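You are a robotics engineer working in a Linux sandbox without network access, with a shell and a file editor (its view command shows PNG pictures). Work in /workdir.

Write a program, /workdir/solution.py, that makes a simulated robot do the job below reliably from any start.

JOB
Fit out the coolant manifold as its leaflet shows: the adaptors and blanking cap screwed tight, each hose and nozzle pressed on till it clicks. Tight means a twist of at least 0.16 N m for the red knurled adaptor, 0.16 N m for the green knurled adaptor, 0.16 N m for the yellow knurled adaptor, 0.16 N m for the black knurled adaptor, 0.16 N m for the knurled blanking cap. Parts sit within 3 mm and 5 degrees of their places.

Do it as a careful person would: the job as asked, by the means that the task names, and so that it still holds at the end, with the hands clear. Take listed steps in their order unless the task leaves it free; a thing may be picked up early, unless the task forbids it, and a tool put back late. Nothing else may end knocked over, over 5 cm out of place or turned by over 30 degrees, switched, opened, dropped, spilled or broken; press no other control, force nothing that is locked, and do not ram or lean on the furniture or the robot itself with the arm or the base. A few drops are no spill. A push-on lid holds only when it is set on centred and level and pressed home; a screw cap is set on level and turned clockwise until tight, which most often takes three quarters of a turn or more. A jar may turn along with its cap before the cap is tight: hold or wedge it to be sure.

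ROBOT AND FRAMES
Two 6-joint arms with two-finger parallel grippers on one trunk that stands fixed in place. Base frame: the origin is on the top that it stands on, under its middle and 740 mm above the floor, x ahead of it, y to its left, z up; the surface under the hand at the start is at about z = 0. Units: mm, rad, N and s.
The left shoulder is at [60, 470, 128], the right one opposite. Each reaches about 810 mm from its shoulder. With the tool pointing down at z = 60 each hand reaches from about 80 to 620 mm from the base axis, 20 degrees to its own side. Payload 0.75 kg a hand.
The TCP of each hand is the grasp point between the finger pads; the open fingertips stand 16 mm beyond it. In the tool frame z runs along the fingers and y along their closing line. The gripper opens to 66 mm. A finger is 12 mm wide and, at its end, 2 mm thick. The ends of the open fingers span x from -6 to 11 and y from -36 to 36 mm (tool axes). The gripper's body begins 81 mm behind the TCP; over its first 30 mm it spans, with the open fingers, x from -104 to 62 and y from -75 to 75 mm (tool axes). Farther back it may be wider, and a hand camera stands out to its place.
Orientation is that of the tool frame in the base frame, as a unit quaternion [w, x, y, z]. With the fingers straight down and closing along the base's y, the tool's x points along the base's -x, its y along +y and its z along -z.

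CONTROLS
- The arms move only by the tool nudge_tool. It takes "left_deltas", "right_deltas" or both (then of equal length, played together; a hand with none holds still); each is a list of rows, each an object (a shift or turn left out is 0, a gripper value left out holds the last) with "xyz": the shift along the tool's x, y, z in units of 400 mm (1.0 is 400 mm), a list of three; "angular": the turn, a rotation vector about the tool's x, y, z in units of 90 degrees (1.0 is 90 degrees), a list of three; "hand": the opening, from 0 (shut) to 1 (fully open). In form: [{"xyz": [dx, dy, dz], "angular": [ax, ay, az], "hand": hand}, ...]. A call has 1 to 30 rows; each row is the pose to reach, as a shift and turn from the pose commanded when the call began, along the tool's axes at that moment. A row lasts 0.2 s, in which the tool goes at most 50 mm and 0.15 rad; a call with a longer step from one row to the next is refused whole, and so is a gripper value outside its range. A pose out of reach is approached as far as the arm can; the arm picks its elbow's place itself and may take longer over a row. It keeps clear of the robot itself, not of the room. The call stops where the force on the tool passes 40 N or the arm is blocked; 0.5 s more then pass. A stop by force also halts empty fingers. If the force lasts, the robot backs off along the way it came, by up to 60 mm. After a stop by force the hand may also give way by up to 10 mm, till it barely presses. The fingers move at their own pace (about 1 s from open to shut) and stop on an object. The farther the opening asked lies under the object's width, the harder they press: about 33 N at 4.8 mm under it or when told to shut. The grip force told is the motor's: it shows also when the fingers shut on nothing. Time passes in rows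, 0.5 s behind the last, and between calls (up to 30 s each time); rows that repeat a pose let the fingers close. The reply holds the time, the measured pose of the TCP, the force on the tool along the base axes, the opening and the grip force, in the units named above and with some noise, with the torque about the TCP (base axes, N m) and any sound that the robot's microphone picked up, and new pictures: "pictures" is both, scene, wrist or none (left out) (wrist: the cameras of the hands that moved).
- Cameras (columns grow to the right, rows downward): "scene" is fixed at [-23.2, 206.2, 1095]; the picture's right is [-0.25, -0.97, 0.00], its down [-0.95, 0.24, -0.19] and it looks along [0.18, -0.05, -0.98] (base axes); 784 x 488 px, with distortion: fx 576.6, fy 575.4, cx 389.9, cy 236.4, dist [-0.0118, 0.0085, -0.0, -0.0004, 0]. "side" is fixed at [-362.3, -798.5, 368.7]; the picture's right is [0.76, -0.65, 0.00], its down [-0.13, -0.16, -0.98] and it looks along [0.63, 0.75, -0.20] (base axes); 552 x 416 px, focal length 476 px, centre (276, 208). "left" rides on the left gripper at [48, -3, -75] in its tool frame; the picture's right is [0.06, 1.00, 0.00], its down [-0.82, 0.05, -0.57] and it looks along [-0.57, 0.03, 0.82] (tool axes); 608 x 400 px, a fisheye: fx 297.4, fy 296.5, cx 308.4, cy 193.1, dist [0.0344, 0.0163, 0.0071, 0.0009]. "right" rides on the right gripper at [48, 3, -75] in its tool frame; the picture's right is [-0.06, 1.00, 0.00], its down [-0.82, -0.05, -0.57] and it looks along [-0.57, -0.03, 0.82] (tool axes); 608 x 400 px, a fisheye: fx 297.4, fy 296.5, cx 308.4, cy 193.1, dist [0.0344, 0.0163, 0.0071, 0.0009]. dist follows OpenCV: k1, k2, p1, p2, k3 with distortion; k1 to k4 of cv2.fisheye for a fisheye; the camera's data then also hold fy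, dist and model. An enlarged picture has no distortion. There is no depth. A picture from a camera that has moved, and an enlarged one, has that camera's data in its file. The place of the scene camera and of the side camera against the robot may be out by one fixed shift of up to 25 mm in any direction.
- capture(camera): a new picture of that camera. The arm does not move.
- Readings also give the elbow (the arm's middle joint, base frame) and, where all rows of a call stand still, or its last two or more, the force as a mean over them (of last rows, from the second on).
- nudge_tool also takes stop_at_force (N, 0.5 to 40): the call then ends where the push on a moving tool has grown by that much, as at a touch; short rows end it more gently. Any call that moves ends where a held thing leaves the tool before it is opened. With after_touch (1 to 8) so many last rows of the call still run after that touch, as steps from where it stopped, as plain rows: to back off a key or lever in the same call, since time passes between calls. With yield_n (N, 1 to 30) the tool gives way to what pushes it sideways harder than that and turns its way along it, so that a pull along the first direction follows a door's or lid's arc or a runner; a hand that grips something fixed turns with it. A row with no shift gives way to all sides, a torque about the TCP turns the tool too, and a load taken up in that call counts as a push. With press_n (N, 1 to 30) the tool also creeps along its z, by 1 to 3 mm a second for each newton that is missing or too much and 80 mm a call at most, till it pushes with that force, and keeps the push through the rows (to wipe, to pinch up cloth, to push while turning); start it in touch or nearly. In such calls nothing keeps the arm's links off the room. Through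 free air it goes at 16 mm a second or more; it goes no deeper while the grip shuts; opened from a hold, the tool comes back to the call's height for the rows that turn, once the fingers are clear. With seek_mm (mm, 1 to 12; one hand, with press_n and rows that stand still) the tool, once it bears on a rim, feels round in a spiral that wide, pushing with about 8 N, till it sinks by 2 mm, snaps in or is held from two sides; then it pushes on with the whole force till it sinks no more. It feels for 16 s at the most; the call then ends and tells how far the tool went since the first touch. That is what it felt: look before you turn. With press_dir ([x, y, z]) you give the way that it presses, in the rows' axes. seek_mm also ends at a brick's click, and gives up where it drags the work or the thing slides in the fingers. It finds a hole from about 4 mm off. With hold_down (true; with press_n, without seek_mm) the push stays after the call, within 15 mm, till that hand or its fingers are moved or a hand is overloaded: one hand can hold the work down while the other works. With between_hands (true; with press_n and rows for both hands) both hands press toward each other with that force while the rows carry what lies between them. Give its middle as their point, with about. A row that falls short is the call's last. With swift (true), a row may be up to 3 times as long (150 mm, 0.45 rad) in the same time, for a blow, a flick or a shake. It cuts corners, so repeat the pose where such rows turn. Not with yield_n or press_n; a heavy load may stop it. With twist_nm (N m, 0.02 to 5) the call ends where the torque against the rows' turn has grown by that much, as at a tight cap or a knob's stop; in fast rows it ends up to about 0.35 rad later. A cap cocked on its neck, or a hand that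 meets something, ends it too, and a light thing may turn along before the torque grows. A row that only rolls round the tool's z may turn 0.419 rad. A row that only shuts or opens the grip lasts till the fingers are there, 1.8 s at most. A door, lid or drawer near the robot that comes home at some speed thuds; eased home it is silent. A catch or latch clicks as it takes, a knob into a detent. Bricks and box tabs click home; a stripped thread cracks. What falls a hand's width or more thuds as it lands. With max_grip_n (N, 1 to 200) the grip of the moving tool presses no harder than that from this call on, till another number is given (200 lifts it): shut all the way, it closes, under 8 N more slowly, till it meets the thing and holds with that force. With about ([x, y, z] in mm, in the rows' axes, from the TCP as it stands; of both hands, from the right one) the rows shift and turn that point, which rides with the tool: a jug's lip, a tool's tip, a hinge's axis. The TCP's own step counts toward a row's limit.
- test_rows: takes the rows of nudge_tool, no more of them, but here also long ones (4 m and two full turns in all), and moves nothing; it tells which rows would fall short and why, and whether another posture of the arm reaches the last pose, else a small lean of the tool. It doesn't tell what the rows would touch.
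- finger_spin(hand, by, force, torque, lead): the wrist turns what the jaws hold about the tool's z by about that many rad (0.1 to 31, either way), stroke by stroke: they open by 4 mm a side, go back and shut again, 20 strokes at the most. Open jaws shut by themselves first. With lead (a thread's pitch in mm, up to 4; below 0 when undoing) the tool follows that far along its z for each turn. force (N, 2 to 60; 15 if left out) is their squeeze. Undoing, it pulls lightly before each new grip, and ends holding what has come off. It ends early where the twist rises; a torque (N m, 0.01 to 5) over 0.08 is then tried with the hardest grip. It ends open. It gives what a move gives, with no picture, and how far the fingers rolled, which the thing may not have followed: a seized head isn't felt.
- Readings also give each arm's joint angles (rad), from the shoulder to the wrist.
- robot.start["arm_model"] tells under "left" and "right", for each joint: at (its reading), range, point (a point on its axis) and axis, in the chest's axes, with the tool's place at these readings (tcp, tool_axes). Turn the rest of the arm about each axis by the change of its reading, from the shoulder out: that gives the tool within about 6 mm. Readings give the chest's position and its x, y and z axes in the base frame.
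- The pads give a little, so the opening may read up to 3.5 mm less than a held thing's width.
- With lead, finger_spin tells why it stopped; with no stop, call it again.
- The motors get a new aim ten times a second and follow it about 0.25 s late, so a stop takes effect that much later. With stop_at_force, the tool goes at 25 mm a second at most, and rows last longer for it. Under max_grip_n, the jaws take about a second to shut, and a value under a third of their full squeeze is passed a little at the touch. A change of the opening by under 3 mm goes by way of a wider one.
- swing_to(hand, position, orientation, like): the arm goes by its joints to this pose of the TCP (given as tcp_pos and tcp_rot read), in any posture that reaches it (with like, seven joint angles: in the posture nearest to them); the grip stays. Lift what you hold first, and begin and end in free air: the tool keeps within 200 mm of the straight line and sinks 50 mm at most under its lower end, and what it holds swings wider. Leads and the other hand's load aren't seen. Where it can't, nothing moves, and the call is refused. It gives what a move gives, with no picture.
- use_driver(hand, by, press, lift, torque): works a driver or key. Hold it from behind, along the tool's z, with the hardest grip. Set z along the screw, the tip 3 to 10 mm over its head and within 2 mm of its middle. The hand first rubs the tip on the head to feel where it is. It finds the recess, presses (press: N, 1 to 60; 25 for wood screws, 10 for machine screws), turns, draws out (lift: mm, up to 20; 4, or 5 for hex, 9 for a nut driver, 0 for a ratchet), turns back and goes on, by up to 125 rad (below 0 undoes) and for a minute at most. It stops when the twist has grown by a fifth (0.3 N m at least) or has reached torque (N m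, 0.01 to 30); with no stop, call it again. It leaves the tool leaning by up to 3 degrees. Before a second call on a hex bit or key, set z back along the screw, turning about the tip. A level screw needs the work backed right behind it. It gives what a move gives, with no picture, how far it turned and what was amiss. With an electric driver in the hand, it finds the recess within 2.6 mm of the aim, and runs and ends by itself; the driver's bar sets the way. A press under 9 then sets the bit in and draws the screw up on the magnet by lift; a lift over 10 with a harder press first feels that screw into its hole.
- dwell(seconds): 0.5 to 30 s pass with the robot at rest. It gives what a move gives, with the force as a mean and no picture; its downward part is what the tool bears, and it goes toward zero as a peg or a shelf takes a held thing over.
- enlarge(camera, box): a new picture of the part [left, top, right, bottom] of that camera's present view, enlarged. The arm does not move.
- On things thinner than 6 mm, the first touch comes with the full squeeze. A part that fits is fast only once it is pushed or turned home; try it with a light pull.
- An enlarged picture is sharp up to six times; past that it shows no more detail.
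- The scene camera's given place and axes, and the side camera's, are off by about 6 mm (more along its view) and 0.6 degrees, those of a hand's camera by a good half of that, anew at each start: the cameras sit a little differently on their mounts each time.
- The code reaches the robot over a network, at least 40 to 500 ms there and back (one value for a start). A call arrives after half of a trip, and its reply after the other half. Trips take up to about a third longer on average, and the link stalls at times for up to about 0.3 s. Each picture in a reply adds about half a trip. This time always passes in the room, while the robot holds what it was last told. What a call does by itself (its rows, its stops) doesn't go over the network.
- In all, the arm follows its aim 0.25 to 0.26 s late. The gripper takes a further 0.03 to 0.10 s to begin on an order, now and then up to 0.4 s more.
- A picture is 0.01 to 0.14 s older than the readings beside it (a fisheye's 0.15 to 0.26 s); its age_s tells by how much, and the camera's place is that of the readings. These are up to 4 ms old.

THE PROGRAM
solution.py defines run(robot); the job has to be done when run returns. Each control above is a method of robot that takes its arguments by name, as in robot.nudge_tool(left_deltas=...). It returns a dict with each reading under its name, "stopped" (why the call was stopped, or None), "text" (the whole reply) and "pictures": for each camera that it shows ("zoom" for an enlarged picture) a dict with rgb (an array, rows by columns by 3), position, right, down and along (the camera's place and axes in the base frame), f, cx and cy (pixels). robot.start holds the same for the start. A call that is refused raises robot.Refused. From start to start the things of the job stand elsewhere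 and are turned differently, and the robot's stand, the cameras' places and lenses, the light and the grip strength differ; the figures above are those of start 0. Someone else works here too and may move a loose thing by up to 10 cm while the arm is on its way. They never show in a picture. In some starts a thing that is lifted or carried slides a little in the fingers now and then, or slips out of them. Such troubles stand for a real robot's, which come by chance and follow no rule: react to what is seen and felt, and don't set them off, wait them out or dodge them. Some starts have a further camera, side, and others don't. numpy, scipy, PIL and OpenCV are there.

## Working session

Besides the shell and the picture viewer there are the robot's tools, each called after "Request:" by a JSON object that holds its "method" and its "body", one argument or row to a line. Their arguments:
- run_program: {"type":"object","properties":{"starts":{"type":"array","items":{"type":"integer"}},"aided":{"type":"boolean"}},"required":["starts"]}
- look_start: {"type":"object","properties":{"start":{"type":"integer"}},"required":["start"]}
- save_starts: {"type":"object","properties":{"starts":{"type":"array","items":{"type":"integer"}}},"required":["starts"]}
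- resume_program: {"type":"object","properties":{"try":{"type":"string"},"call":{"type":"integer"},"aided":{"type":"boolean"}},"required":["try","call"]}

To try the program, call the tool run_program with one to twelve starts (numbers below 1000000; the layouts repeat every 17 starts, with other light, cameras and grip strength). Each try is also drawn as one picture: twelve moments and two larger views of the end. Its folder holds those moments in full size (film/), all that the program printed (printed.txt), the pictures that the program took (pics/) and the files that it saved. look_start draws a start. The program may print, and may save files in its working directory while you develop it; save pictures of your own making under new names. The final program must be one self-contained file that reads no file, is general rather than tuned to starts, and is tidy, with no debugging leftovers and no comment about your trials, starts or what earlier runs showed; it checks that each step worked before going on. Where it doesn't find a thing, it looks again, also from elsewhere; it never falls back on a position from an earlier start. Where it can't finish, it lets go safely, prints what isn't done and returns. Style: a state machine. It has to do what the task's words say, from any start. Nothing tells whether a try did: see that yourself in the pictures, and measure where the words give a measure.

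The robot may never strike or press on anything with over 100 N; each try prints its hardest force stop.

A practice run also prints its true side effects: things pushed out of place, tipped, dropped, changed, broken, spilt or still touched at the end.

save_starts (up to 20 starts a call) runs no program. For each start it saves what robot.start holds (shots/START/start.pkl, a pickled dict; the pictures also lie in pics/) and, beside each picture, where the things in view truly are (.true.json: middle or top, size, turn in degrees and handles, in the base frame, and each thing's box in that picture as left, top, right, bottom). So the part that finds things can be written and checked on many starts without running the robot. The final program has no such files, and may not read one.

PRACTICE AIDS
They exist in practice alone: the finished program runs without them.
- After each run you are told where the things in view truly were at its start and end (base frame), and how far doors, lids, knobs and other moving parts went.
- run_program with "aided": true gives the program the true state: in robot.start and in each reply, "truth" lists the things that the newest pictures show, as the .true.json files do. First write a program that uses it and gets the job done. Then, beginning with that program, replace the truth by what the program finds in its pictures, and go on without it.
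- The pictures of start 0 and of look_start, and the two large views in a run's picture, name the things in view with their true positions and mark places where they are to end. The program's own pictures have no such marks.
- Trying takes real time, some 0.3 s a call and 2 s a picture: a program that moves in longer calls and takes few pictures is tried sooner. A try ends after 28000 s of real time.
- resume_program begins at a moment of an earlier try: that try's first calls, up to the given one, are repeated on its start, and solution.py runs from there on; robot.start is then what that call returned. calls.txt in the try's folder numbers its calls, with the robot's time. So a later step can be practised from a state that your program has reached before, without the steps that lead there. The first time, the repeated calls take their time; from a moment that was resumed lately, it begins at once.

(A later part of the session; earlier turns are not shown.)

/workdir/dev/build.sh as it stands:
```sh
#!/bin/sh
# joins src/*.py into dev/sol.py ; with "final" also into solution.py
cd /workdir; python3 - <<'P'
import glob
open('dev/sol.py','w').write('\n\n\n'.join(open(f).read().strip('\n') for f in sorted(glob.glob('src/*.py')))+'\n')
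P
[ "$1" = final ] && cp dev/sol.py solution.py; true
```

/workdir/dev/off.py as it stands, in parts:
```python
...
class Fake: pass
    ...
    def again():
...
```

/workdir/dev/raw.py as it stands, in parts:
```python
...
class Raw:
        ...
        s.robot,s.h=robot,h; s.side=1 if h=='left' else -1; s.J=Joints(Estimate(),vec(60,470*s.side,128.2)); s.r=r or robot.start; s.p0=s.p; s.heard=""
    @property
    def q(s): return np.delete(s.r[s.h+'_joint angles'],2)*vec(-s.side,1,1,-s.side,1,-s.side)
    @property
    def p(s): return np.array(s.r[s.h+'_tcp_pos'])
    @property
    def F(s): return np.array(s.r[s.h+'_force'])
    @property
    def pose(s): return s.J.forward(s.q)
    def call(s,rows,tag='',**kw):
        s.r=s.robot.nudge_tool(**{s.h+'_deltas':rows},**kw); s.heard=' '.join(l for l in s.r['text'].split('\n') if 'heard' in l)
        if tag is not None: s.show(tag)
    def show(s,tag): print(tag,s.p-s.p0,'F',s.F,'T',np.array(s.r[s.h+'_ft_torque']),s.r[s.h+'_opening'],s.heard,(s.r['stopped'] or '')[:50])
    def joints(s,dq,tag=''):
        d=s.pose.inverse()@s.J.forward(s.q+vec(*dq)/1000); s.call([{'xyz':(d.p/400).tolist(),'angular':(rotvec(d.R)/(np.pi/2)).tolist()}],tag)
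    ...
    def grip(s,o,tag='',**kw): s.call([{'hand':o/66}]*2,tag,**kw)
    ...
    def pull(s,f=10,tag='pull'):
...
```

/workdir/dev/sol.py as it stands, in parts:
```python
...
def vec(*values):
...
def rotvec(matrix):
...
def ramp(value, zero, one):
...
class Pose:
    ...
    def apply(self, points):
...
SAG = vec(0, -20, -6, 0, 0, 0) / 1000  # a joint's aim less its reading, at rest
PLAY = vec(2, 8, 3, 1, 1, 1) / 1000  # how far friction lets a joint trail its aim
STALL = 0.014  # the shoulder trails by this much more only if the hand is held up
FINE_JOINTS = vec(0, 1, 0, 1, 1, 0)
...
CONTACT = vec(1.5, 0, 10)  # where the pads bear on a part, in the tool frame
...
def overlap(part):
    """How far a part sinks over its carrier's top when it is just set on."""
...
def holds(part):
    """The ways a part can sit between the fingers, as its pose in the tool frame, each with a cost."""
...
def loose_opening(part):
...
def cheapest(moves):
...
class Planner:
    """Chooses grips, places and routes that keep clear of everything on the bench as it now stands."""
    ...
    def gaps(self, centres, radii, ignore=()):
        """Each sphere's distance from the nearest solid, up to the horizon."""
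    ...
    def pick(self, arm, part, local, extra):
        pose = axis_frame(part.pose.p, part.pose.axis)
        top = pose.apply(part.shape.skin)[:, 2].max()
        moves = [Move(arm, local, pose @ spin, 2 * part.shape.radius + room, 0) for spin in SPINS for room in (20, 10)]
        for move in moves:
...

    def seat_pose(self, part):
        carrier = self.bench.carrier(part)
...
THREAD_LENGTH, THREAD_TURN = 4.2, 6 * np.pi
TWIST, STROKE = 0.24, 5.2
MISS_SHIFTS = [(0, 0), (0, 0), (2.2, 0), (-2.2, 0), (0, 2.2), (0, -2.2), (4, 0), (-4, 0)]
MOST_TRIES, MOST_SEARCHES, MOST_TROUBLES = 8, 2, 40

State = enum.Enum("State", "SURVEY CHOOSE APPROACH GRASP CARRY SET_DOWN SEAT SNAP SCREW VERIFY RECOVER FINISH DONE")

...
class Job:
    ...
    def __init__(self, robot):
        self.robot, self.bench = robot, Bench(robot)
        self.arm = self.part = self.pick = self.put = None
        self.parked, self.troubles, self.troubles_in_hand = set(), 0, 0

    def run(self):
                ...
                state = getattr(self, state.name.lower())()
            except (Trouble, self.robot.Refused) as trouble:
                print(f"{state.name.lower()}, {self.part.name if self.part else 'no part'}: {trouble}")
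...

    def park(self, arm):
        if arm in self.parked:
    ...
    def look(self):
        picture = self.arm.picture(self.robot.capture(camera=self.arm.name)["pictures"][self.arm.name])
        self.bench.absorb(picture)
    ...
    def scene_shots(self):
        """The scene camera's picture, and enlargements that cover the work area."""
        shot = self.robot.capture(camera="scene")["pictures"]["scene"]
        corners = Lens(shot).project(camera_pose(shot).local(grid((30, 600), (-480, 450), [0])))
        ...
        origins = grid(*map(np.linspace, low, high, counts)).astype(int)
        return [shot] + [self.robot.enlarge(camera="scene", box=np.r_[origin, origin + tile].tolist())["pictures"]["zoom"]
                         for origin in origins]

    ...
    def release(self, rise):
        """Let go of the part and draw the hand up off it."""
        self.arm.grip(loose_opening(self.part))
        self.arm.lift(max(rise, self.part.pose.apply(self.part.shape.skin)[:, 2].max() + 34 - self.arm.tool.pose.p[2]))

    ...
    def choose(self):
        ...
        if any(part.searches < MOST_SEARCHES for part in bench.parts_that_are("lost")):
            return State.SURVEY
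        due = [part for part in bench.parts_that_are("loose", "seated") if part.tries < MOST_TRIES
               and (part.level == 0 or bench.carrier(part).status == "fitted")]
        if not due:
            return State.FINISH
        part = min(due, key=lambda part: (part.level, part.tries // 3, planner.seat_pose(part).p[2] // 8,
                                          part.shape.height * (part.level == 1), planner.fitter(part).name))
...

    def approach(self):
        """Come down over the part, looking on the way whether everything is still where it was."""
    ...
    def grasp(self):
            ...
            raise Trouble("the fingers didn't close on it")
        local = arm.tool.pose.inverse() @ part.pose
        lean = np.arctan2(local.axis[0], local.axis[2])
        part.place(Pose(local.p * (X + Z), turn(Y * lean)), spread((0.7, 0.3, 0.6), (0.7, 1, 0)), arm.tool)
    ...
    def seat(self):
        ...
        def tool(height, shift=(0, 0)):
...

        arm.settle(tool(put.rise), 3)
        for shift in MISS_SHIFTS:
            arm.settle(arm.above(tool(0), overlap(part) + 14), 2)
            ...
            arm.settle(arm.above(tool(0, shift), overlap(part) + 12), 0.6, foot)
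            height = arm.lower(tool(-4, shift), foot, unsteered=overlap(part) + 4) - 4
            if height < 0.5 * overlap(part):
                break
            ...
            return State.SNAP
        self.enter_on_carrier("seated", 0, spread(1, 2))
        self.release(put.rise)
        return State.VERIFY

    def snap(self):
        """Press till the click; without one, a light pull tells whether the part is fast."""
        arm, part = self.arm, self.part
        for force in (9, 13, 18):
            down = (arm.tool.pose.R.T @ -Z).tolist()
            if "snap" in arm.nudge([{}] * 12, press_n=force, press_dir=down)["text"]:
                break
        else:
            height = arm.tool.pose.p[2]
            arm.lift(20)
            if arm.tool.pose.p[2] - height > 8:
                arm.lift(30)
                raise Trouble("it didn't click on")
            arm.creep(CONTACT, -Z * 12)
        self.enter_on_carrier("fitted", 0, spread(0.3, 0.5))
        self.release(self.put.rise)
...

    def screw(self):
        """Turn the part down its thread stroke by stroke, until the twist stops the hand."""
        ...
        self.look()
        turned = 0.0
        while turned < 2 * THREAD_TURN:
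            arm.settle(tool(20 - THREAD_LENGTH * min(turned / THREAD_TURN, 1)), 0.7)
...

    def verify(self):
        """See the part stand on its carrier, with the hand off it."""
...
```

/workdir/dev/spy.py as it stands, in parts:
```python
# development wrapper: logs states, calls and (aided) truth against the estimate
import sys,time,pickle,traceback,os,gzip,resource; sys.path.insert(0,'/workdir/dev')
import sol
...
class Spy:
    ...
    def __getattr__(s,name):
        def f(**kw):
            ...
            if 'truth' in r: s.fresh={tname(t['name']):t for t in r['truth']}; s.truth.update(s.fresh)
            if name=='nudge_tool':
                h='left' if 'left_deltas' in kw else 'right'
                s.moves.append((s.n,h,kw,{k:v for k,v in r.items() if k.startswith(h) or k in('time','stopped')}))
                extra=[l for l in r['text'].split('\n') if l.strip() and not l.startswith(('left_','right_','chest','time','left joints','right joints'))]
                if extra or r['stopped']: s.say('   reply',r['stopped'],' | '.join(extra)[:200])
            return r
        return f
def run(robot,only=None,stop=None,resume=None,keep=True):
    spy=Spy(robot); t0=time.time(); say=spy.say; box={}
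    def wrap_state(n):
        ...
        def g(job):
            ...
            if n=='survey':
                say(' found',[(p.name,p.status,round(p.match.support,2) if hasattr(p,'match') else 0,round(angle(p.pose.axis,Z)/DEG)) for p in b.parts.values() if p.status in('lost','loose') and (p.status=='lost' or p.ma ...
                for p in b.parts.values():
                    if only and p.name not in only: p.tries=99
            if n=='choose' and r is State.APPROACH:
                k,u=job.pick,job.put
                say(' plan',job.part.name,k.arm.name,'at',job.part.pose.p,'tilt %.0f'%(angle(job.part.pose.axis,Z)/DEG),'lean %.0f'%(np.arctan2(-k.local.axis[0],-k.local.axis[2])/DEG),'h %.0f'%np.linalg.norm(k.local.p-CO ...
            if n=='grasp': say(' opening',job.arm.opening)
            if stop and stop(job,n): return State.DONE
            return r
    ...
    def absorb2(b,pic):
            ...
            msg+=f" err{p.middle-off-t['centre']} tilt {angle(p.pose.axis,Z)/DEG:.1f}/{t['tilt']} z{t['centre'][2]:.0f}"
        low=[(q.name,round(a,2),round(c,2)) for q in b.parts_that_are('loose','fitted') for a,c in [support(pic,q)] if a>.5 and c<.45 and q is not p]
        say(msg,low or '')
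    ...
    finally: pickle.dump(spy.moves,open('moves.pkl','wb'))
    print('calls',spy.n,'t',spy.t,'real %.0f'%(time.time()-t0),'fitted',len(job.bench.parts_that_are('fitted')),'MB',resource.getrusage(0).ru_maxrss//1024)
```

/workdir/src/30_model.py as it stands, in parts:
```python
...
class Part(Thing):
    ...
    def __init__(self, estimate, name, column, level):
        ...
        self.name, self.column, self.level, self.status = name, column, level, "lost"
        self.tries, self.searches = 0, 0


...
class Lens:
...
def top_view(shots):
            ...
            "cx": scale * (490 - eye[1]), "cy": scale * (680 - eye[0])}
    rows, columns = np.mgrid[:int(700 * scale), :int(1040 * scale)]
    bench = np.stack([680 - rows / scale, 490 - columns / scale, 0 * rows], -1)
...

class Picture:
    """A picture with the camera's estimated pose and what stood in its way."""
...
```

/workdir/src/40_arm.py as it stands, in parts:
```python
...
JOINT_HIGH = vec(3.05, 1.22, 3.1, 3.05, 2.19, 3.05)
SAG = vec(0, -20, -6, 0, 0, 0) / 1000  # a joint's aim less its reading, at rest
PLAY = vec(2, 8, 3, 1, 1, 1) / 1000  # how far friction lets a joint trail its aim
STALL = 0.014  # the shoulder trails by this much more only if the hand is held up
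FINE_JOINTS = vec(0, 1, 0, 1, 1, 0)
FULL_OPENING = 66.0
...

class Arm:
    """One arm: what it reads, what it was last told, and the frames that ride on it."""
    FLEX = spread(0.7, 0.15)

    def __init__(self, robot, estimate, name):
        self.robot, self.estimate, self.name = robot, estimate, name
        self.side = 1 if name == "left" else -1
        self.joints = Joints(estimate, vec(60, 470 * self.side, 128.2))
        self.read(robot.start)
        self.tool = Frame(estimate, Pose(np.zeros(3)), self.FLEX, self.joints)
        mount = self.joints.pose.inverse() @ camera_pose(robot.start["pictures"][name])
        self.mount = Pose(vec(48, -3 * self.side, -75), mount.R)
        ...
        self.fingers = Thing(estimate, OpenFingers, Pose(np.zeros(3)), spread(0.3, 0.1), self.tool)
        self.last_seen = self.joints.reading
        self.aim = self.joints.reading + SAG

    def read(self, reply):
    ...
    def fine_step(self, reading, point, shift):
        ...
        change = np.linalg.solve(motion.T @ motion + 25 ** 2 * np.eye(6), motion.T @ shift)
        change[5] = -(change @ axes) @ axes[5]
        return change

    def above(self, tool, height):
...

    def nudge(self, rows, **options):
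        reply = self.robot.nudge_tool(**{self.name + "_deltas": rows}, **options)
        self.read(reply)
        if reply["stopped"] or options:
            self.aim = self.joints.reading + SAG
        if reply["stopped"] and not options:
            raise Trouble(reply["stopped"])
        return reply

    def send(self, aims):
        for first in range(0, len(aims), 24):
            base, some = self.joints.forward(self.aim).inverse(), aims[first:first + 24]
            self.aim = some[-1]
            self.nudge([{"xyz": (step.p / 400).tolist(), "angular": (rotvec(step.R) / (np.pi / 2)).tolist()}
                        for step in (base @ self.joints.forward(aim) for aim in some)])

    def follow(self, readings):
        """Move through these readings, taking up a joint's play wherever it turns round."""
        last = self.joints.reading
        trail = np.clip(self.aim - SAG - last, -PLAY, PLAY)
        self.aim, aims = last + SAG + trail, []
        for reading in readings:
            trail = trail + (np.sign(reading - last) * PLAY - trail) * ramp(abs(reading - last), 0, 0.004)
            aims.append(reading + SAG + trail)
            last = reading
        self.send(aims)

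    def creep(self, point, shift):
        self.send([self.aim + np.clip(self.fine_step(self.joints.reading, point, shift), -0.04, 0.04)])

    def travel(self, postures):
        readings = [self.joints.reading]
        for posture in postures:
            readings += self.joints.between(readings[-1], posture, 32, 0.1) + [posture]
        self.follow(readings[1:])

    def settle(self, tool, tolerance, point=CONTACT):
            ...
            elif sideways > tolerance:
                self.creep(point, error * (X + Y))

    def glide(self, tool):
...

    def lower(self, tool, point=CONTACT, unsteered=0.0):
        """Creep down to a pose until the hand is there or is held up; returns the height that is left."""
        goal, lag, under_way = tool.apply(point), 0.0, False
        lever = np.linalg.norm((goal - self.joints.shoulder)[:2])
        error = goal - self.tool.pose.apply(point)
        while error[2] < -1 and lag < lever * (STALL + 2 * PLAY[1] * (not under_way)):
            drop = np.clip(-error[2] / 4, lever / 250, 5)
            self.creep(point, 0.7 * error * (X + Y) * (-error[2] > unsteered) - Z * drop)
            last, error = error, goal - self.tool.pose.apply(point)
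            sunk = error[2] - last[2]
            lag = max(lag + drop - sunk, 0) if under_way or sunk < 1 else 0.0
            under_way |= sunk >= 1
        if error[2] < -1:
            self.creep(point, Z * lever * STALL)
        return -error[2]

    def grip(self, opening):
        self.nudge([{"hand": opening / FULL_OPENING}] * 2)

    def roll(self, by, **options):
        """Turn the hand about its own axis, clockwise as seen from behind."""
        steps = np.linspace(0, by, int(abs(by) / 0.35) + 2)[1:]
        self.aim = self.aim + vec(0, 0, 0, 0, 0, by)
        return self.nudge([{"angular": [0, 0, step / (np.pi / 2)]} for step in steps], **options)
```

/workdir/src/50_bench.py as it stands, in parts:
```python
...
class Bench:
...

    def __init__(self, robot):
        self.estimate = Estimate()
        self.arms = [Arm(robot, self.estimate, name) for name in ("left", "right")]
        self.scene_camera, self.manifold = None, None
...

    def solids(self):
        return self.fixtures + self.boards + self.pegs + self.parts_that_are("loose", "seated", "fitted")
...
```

Request:
{"method": "resume_program", "body": {
  "try": "023_start4",
  "call": 154,
  "aided": true
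}}

```text
start 4: the program ran to its end; ended at 329 s after 69 calls; force stops 0; side effects: ch red hose is still touched; picture: runs/029_start4/film.png
truly, at the start (base frame, mm): red knurled adaptor middle [363.0, 338.0, 28.0], turned -31.0 degrees; longest hose middle [455.0, -158.0, 60.0], turned -90.0 degrees; cone nozzle middle [427.0, -263.0, 18.0], turned -32.0 degrees; green knurled adaptor middle [412.0, 90.0, 16.0], turned 125.0 degrees; medium hose middle [350.0, -180.0, 42.0], turned -103.0 degrees; needle nozzle middle [477.0, 10.0, 25.0], turned -9.0 degrees; yellow knurled adaptor middle [270.0, 120.0, 16.0], turned -92.0 degrees; short hose middle [247.0, -48.0, 22.0], turned 66.0 degrees; flare nozzle middle [176.0, -205.0, 18.0], turned 87.0 degrees; black knurled adaptor middle [260.0, 18.0, 16.0], turned -46.0 degrees; long hose middle [516.0, -224.0, 39.0], turned -102.0 degrees; stub nozzle middle [394.0, -2.0, 12.0], turned 9.0 degrees; knurled blanking cap middle [198.0, 172.0, 9.0], turned -33.0 degrees; hose board middle [365.0, -188.0, 10.0], turned -90.0 degrees; fittings board middle [356.0, 282.0, 9.0], turned -86.0 degrees; coolant header leaflet middle [612.0, 17.0, 133.0], turned -89.0 degrees
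truly, at the end (base frame, mm): red knurled adaptor middle [335.0, 128.0, 58.0], turned -42.0 degrees; longest hose middle [335.0, 128.0, 113.0], turned -65.0 degrees; cone nozzle middle [427.0, -263.0, 18.0], turned -32.0 degrees; green knurled adaptor middle [412.0, 90.0, 16.0], turned 125.0 degrees; medium hose middle [350.0, -180.0, 42.0], turned -103.0 degrees; needle nozzle middle [477.0, 10.0, 25.0], turned -9.0 degrees; yellow knurled adaptor middle [270.0, 120.0, 16.0], turned -92.0 degrees; short hose middle [247.0, -48.0, 22.0], turned 66.0 degrees; flare nozzle middle [176.0, -205.0, 18.0], turned 87.0 degrees; black knurled adaptor middle [260.0, 18.0, 16.0], turned -46.0 degrees; long hose middle [516.0, -224.0, 39.0], turned -102.0 degrees; stub nozzle middle [394.0, -2.0, 12.0], turned 9.0 degrees; knurled blanking cap middle [198.0, 172.0, 9.0], turned -33.0 degrees; fittings board middle [356.0, 282.0, 9.0], turned -86.0 degrees; coolant header leaflet middle [612.0, 17.0, 133.0], turned -89.0 degrees; address label middle [238.0, 650.0, 75.0], turned -90.0 degrees
start [0. 0. 0.] F [3.  5.4 4.1] T [-0.02  0.01  0.08] 18.9  
   pull step3 [ 0.  -0.2  2.4] F [ 5.8 13.  -0.3] T [-0.17  0.1  -0.02] 18.9 heard: pop 
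pull n5 [ 0.2 -0.5  6.6] F [ 4.2 10.6 -0.9] T [-0.04  0.01  0.03] 18.9  
   push step6 [0.1 0.  0.2] F [ -6.3 -12.7   4.7] T [ 0.2  -0.26 -0.04] 18.9 heard: snap 
push n8 [0.1 0.  0.2] F [-3.  -4.1 15. ] T [-0.37  0.07 -0.04] 18.9  
[{'name': 'longest hose', 'centre': [335.0, 128.0, 113.0], 'size': [22.0, 21.0, 96.0], 'yaw': -64.0, 'tilt': 0, 'foot_top_z': [65.0, 161.0]}]
side n1 [0.1 0.1 0.2] F [ -7.7 -16.6   9.5] T [ 0.17 -0.27  0.  ] 18.9  
back n1 [0.1 0.1 0.2] F [ -6.  -12.1  10.1] T [0.14 0.01 0.08] 18.9  
   pull step7 [ 0.  -0.6  2.3] F [ 2.3  2.9 -4.1] T [ 0.13 -0.1  -0.01] 18.9 heard: pop 
pull n9 [-0.5 -0.1 10.4] F [ 2.9  6.4 -3.4] T [ 0.19 -0.04 -0.03] 18.9  
   push step7 [ 0.  -0.2  0.1] F [ -4.5 -11.2   6.2] T [-0.12  0.11 -0.02] 18.9 heard: snap 
push n9 [ 0.1 -0.1  0.1] F [-1.9 -3.9 11.9] T [-0.38  0.13 -0.07] 18.9  
open [-0.1  0.2  0.2] F [1.2 5.5 1.1] T [-0.19  0.02  0.  ] 29.8  
shut [-0.1 -0.2  0.1] F [-4.4 -8.9  0.1] T [ 0.28 -0.03  0.05] 18.9  
   pull step3 [0.3 0.  1. ] F [ 4.6 13.2  1.1] T [-0.14  0.05 -0.03] 18.9 heard: pop 
pull n6 [ 0.6  0.5 12. ] F [ 7.2 14.4 -0.1] T [-0.14  0.13  0.01] 18.9  
   push step7 [ 0.   0.2 -0.1] F [ -9.9 -19.4   8. ] T [ 0.13 -0.17 -0.01] 18.9 heard: snap 
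push n9 [ 0.   0.2 -0.1] F [ -7.8 -15.7  12.4] T [ 0.11 -0.01  0.07] 18.9  
open [-0.1  0.5 -0.1] F [2.9 4.8 0.8] T [-0.17  0.   -0.01] 29.8  
shut [-0.1  0.  -0.2] F [-3.4 -8.2 -0.6] T [ 0.3  -0.09  0.02] 18.9  
   pull step3 [ 0.3 -0.1  2.1] F [-1.4 -3.8 -3.3] T [ 0.17 -0.11  0.02] 18.9 heard: pop 
pull n6 [0.3 0.1 6.5] F [ 3.4  7.9 -2.4] T [ 0.15 -0.09  0.01] 18.9  
   push step6 [0.3 0.1 0.1] F [ -7.3 -15.3   5.4] T [ 0.19 -0.2   0.  ] 18.9 heard: snap 
push n8 [ 0.2  0.  -0.2] F [-2.4 -4.7 15.1] T [-0.37  0.16  0.03] 18.9
```

```bash
cd /workdir
cat > dev/ed.py <<'P'
def sub(path, old, new):
    path='/workdir/'+path; s=open(path).read(); assert s.count(old)==1,(path,old,s.count(old)); open(path,'w').write(s.replace(old,new))
def cut(path, start, end, new):
    path='/workdir/'+path; s=open(path).read(); assert s.count(start)==1,(start,s.count(start)); i=s.index(start); k=s.index(end,i) if end else len(s); open(path,'w').write(s[:i]+new+s[k:])
G,S,M,A,B,P,J=('src/'+n+'.py' for n in ('10_geometry','20_shapes','30_model','40_arm','50_bench','60_plan','70_job'))
P
python3 - <<'Q'
import sys; sys.path.insert(0,'dev')
from ed import *
sub(A,"PLAY = vec(2, 8, 3, 1, 1, 1)","PLAY = vec(2, 12, 4, 2, 2, 2)")
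sub(A,'''class Arm:
    """One arm''','''class Link:
    """The robot's controls, with an ear for parts that click home or pop off again."""

    def __init__(self, robot):
        self.robot, self.start, self.clicks, self.pops = robot, robot.start, 0, 0

    def call(self, control, **arguments):
        try:
            reply = getattr(self.robot, control)(**arguments)
        except self.robot.Refused as refusal:
            raise Trouble(str(refusal)) from refusal
        for line in reply["text"].splitlines():
            if line.startswith("heard"):
                self.clicks += line.count("snap")
                self.pops += line.count("pop")
        return reply


class Arm:
    """One arm''')
sub(A,"""    def __init__(self, robot, estimate, name):
        self.robot, self.estimate, self.name = robot, estimate, name""","""    def __init__(self, link, estimate, name):
        self.link, self.estimate, self.name = link, estimate, name""")
sub(A,"self.read(robot.start)","self.read(link.start)")
sub(A,'camera_pose(robot.start["pictures"][name])','camera_pose(link.start["pictures"][name])')
sub(A,"""        self.last_seen = self.joints.reading
        self.aim = self.joints.reading + SAG
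""","""        self.last_seen = self.aim = self.joints.reading
        self.trail = np.zeros(6)
""")
sub(A,"SAG = vec(0, -20, -6, 0, 0, 0) / 1000  # a joint's aim less its reading, at rest\n","SAG = vec(0, -20, -6, 0, 0, 0) / 1000  # a joint's aim less its reading, were there no friction\n")
cut(A,"    def nudge(self, rows","    def travel(self",'''    def nudge(self, rows, **options):
        reply = self.link.call("nudge_tool", **{self.name + "_deltas": rows}, **options)
        self.read(reply)
        if reply["stopped"] or options:
            self.aim, self.trail = self.joints.reading, np.clip(-SAG, -PLAY, PLAY)
        if reply["stopped"] and not options:
            raise Trouble(reply["stopped"])
        return reply

    def send(self, aims):
        for first in range(0, len(aims), 24):
            base, some = self.joints.forward(self.aim).inverse(), aims[first:first + 24]
            self.aim = some[-1]
            self.nudge([{"xyz": (step.p / 400).tolist(), "angular": (rotvec(step.R) / (np.pi / 2)).tolist()}
                        for step in (base @ self.joints.forward(aim) for aim in some)])

    def follow(self, readings):
        """Move through these readings, taking up a joint's play wherever it turns round."""
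        last, aims = self.joints.reading, []
        self.aim = last + SAG + self.trail
        for reading in readings:
            self.trail = self.trail + (np.sign(reading - last) * PLAY - self.trail) * ramp(abs(reading - last), 0, 0.005)
            aims.append(reading + SAG + self.trail)
            last = reading
        self.send(aims)
        self.trail = np.clip(aims[-1] - SAG - self.joints.reading, -PLAY, PLAY)

    def ease(self, change):
        """Change the joints' aims by a little; returns how far the joints went."""
        before = self.joints.reading
        self.send([self.aim + change])
        self.trail = np.clip(self.trail + change - (self.joints.reading - before), -PLAY, PLAY)
        return self.joints.reading - before

''')
sub(A,"""        change[5] = -(change @ axes) @ axes[5]
        return change
""","""        change[5] = -(change @ axes) @ axes[5]
        return change
""")
sub(A,"                self.creep(point, error * (X + Y))\n","                self.ease(np.clip(self.fine_step(self.joints.reading, point, error * (X + Y)), -0.04, 0.04))\n")
cut(A,"    def lower(self, tool","    def grip(self",'''    def lower(self, tool, point=CONTACT, unsteered=0.0):
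        """Creep down to a pose until the hand is there or is held up; returns the height that is left."""
        goal, lag, under_way = tool.apply(point), 0.0, False
        error = goal - self.tool.pose.apply(point)
        while error[2] < -1 and lag < STALL + 3 * PLAY[SHOULDER] * (not under_way):
            shift = 0.7 * error * (X + Y) * (-error[2] > unsteered) + Z * np.clip(error[2] / 4, -5, -2.2)
            change = np.clip(self.fine_step(self.joints.reading, point, shift), -0.04, 0.04)
            lag += change[SHOULDER]
            change[SHOULDER] += 0.7 * (PLAY - self.trail)[SHOULDER] * (not under_way)
            went = self.ease(change)[SHOULDER]
            last, error = error, goal - self.tool.pose.apply(point)
            lever = np.linalg.norm((goal - self.joints.shoulder)[:2])
            if under_way:
                lag = max(lag - (error[2] - last[2]) / lever, 0)
            elif went > 0.003:
                lag, under_way = 0.0, True
        if error[2] < -1:
            self.relax()
        return -error[2]

    def relax(self):
        """Take off a downward push, by less than would turn it into a pull."""
        self.ease(-STALL * np.eye(6)[SHOULDER])

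''')
sub(A,"FINE_JOINTS = vec(0, 1, 0, 1, 1, 0)","SHOULDER, FINE_JOINTS = 1, vec(0, 1, 0, 1, 1, 0)")
sub(B,"""    def __init__(self, robot):
        self.estimate = Estimate()
        self.arms = [Arm(robot, self.estimate, name)""","""    def __init__(self, link):
        self.estimate = Estimate()
        self.arms = [Arm(link, self.estimate, name)""")
sub(M,"        self.tries, self.searches = 0, 0\n","        self.tries, self.searches, self.presses, self.turned = 0, 0, 0, 0.0\n")
cut(M,"    rows, columns = np.mgrid[:int(700 * scale)","class Picture:",'''    rows, columns = np.mgrid[:int(700 * scale), :int(1040 * scale)].astype(np.float32)
    bench = np.stack([680 - rows / scale, 490 - columns / scale, 0 * rows], -1)
    total, weights = 0, 0
    for shot in shots:
        lens, pose = Lens(shot), camera_pose(shot)
        pixels = np.vstack([lens.project(pose.local(strip)).astype(np.float32) for strip in np.array_split(bench, 20)])
        margin = np.minimum(pixels, np.float32(shot["rgb"].shape[1::-1]) - 1 - pixels).min(-1)
        weight = (ramp(margin, 0, 20) * float(shot["f"]) ** 4)[..., None]
        total, weights = total + weight * sample(shot["rgb"], pixels), weights + weight
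    return dict(view, rgb=total / np.maximum(weights, 1e-6), blank=weights[..., 0] == 0)


''')

# planner: grips on a fitted part
sub(P,"""        top = pose.apply(part.shape.skin)[:, 2].max()
""","""        top = self.bench.top(part)
""")
sub(P,"""    def seat_pose(self, part):""",'''    def regrip(self, part):
        """The best grip on a part that sits on its carrier, with the shut fingers clear of the rest of the stack."""
        centres, radii = hand_spheres(2 * part.shape.r[0] - 3)
        moves = [self.pick(arm, part, local, extra) for arm in self.bench.arms for local, extra in holds(part)]
        return cheapest(move for move in moves if move and self.gaps(move.tool.apply(centres), radii, [part]).min() > 2)

    def seat_pose(self, part):''')
sub(B,"""    def solids(self):""",'''    def top(self, part):
        """The height of a part's top, with whatever is fitted on it."""
        stack = [part] + [other for other in self.parts_that_are("fitted") if other.parent is part]
        return max(each.pose.apply(each.shape.skin)[:, 2].max() for each in stack)

    def solids(self):''')

sub(J,"TWIST, STROKE = 0.24, 5.2","TWIST, STROKE = 0.2, 5.2")
sub(J,"""        self.robot, self.bench = robot, Bench(robot)
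        self.arm = self.part = self.pick = self.put = None
        self.parked, self.troubles, self.troubles_in_hand = set(), 0, 0
""","""        self.link = Link(robot)
        self.bench = Bench(self.link)
        self.arm = self.part = self.pick = self.put = None
        self.parked, self.troubles, self.troubles_in_hand = set(), 0, 0
        self.clicks_before, self.last_column, self.suspects = 0, 0, None
""")
sub(J,"except (Trouble, self.robot.Refused) as trouble:","except Trouble as trouble:")
sub(J,"""    def park(self, arm):""",'''    @property
    def clicked_on(self):
        return [part for part in self.bench.parts_that_are("fitted") if part.level]

    @property
    def open_joints(self):
        """How many of the hoses and nozzles in place have popped off their carriers again."""
        return len(self.clicked_on) - self.link.clicks + self.link.pops

    def shoot(self, camera):
        return self.link.call("capture", camera=camera)["pictures"][camera]

    def park(self, arm):''')
sub(J,'self.robot.capture(camera=self.arm.name)["pictures"][self.arm.name])','self.shoot(self.arm.name))')
sub(J,'self.robot.capture(camera="scene")["pictures"]["scene"]','self.shoot("scene")')
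sub(J,"""        return [shot] + [self.robot.enlarge(camera="scene", box=np.r_[origin, origin + tile].tolist())["pictures"]["zoom"]
                         for origin in origins]""","""        boxes = np.hstack([origins, origins + tile]).tolist()
        return [shot] + [self.link.call("enlarge", camera="scene", box=box)["pictures"]["zoom"] for box in boxes]""")
sub(J,"self.part.pose.apply(self.part.shape.skin)[:, 2].max() + 34","self.bench.top(self.part) + 34")
sub(J,"""            return State.SURVEY
        due =""","""            return State.SURVEY
        if self.open_joints > 0 and self.suspects != []:
            return State.REPRESS
        self.suspects = None
        self.link.pops -= self.open_joints
        due =""")
sub(J,"SURVEY CHOOSE APPROACH GRASP CARRY SET_DOWN SEAT SNAP SCREW VERIFY RECOVER FINISH DONE\")","SURVEY CHOOSE REPRESS APPROACH GRASP CARRY SET_DOWN SEAT SNAP SCREW VERIFY RECOVER \"\n                           \"FINISH DONE\")")
sub(J,"""    def approach(self):""",'''    def repress(self):
        """Something has popped off: press the parts of the stack last worked on, and then those next to it."""
        if self.suspects is None:
            near = sorted((part for part in self.clicked_on if abs(part.column - self.last_column) <= 1),
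                          key=lambda part: (part.column != self.last_column, -part.level))
            own_hose = [part for part in near if part.column == self.last_column and part.level == 1]
            self.suspects = own_hose * 2 * (self.open_joints == 1) + near + own_hose * 3
        part = self.suspects.pop(0)
        self.pick = self.put = Planner(self.bench).regrip(part) if part.status == "fitted" else None
        if not self.pick:
            return State.CHOOSE
        self.part = part
        return State.APPROACH

    def approach(self):''')
sub(J,"""        local = arm.tool.pose.inverse() @ part.pose
        lean""","""        self.clicks_before = self.link.clicks
        if part.status == "fitted":
            return State.SNAP
        local = arm.tool.pose.inverse() @ part.pose
        lean""")
sub(J,"""        arm.settle(tool(put.rise), 3)
""","""        self.last_column, depth = part.column, DEPTHS[part.level]
        arm.settle(tool(put.rise), 3)
""")
sub(J,"""            height = arm.lower(tool(-4, shift), foot, unsteered=overlap(part) + 4) - 4
            if height < 0.5 * overlap(part):""","""            height = arm.lower(tool(-depth, shift), foot, unsteered=overlap(part) + depth) - depth
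            if height < 0.5 * overlap(part) or self.link.clicks > self.clicks_before:""")
sub(J,"MOST_TRIES, MOST","DEPTHS = [4, -2.5, -2.5]\nMOST_TRIES, MOST")
cut(J,"    def snap(self):","    def screw(self):",'''    def snap(self):
        """Press the part down till it clicks."""
        arm, part = self.arm, self.part
        for force in (8, 12, 17):
            if self.link.clicks == self.clicks_before:
                arm.nudge([{}] * 10, press_n=force, press_dir=(arm.tool.pose.R.T @ -Z).tolist())
        if self.load and self.link.clicks == self.clicks_before:
            arm.lift(45)
            raise Trouble("it didn't click on")
        arm.relax()
        self.enter_on_carrier("fitted", 0, spread(0.3, 0.5))
        self.release(self.put.rise)
        return State.VERIFY

''')
cut(J,"        turned = 0.0\n","    def verify(self):",'''        stops = 0
        while part.turned < 2 * THREAD_TURN:
            arm.settle(tool(17 - THREAD_LENGTH * min(part.turned / THREAD_TURN, 1)), 0.9)
            arm.grip(0)
            if not 20 < arm.opening < 29:
                raise Trouble("the fingers didn't close on it")
            before = arm.joints.reading[5]
            stopped = arm.roll(STROKE, press_n=3, twist_nm=TWIST)["stopped"]
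            part.turned += arm.joints.reading[5] - before
            if stopped and "torque" not in stopped:
                raise Trouble(stopped)
            arm.grip(loose_opening(part))
            stops = stops + 1 if stopped else 0
            if stops >= (1 if part.turned > 0.85 * THREAD_TURN else 3):
                self.enter_on_carrier("fitted", THREAD_LENGTH, spread((0.3, 0.3, 1.5), 0.5))
                self.release(48)
                return State.VERIFY
            arm.roll(before - arm.joints.reading[5])
        raise Trouble("it doesn't get tight")

''')
sub(J,"""        self.enter_on_carrier("seated", 0, spread(1, 2))
""","""        self.enter_on_carrier("seated", 0, spread(1, 2))
        part.turned = 0.0
""")
sub('dev/spy.py',"""            if name=='nudge_tool':
""","""            if name!='nudge_tool' and 'heard' in r['text']: s.say('   reply',name,[l for l in r['text'].split('\\n') if 'heard' in l])
            if name=='nudge_tool':
""")
sub('dev/spy.py',"'left joints','right joints'))]","'left joints','right joints','stop'))]")
sub('dev/spy.py',"s.say('   reply',r['stopped'],' | '.join(extra)[:200])","s.say('   reply',(r['stopped'] or '')[:75],' | '.join(extra)[:200])")
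sub('dev/spy.py',"if n=='choose' and r is State.APPROACH:","if n in('choose','repress') and r is State.APPROACH:")
sub('dev/spy.py',"'fit' if u.onto_carrier else","'fit' if u.onto_carrier or u is k else")
sub('dev/spy.py',"if n=='grasp': say(' opening',job.arm.opening)","if n=='grasp': say(' opening',job.arm.opening)\n            if n=='screw': say(' turned %.1f'%job.part.turned)")
sub('dev/spy.py',"""def run(robot,only=None,stop=None,resume=None,keep=True):
""","""def start_number(): return int(os.getcwd().split('start')[-1])
def run(robot,only=None,stop=None,resume=None,keep=True):
    sol.print=lambda *a: say('PRINT',*a) or (str(a[0]).startswith('Not done') and (only or stop) or print(str(a[0])[:110]))
""")
sub('dev/spy.py',"'fitted',len(job.bench.parts_that_are('fitted')),","'fitted',len(job.bench.parts_that_are('fitted')),'clicks',job.link.clicks,'pops',job.link.pops,")
sub('dev/spy.py',"round(p.match.support,2) if","round(float(p.match.support),2) if")
sub('dev/spy.py',"(q.name,round(a,2),round(c,2))","(q.name,round(float(a),2),round(float(c),2))")
Q
dev/build.sh; cat > solution.py <<'P'
import sys; sys.path.insert(0,'/workdir/dev'); import spy, sol
def run(robot):
    if spy.start_number()%2: sol.DEPTHS[:]=[4,4,4]
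    spy.run(robot, stop=lambda job,n: job.troubles>=4)
P
export OMP_NUM_THREADS=1; /usr/bin/time -f %MkB python3 dev/off.py 25; python3 dev/cache.py "blanking cap" 25 2>&1 | tail -3; cat dev/cache.py
```

```text
25 [383.5 141.3  11.8] [238, 79, 446, 11, 163, 266, 362, 102, 277, 491, 213, 197] [array([49., -1., -2.], dtype=float32), array([92.,  3., -7.], dtype=float32), array([56., -1., -1.], dtype=float32)]
# caches calibrated bench (before the full find_parts) for each recorded start
import sys; sys.path.insert(0,'/workdir/dev')
from off import *
def calibrated(s):
    r,rec,truth=load(s); b=Bench(r)
    for a in b.arms: a.joints.reading=a.joints.inverse(tool_down(vec(270,450*a.side,300),0))
    top=b.scene_picture([c for k,c,_ in rec if k in('scene','tile')])
    b.find_fixtures(top); b.absorb(top)
    b.find_parts([top],(RED,GREEN,ORANGE)); b.absorb(top)
    pics=[top]
    for k,c,rep in rec:
        if k in('left','right'):
            a=b.arms[k=='right']; a.read(rep); p=a.picture(c); b.absorb(p); pics.append(p)
    b.estimate.cov*=4
    for p in pics: b.absorb(p)
    return b,pics,truth
def rgb(p): return (cv2.cvtColor(p.lab,cv2.COLOR_LAB2BGR)*255).clip(0,255).astype(np.uint8)
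def crop(p,pt,half=30,size=150):
    u=p.project(np.array(pt,float)); sc=np.linalg.norm(p.project(pt+p.pose.R[:,0])-u)
    k=size/(2*half*sc); M=np.array([[k,0,size/2-k*u[0]],[0,k,size/2-k*u[1]]])
    return cv2.warpAffine(rgb(p),M,(size,size),flags=cv2.INTER_CUBIC)
if __name__=='__main__':
    name=sys.argv[1]; rows=[]
    for s in map(int,sys.argv[2:]):
        b,pics,truth=calibrated(s); c=np.array(truth[name]['centre'])+np.median([p.middle-truth[p.name]['centre'] for p in b.parts_that_are('loose')],0)
        v=[pics[0]]+[p for p in best_views(c,pics) if p is not pics[0]][:5]
        ims=[crop(p,c) for p in v]; ims+=[ims[0]*0]*(6-len(ims)); cv2.putText(ims[0],str(s),(2,14),0,.5,(0,0,255))
        rows.append(np.hstack(ims))
        sp=b.spots(SHAPES[name].colour,pics)
        print(s,c,[round(np.linalg.norm((x-c)[:2])) for x in sp],[p.lab[tuple(np.round(p.project(c)[::-1]).astype(int))].round() for p in v[:3]])
    cv2.imwrite('/workdir/v/a.png',np.vstack(rows))bash: /usr/bin/time: No such file or directory
```

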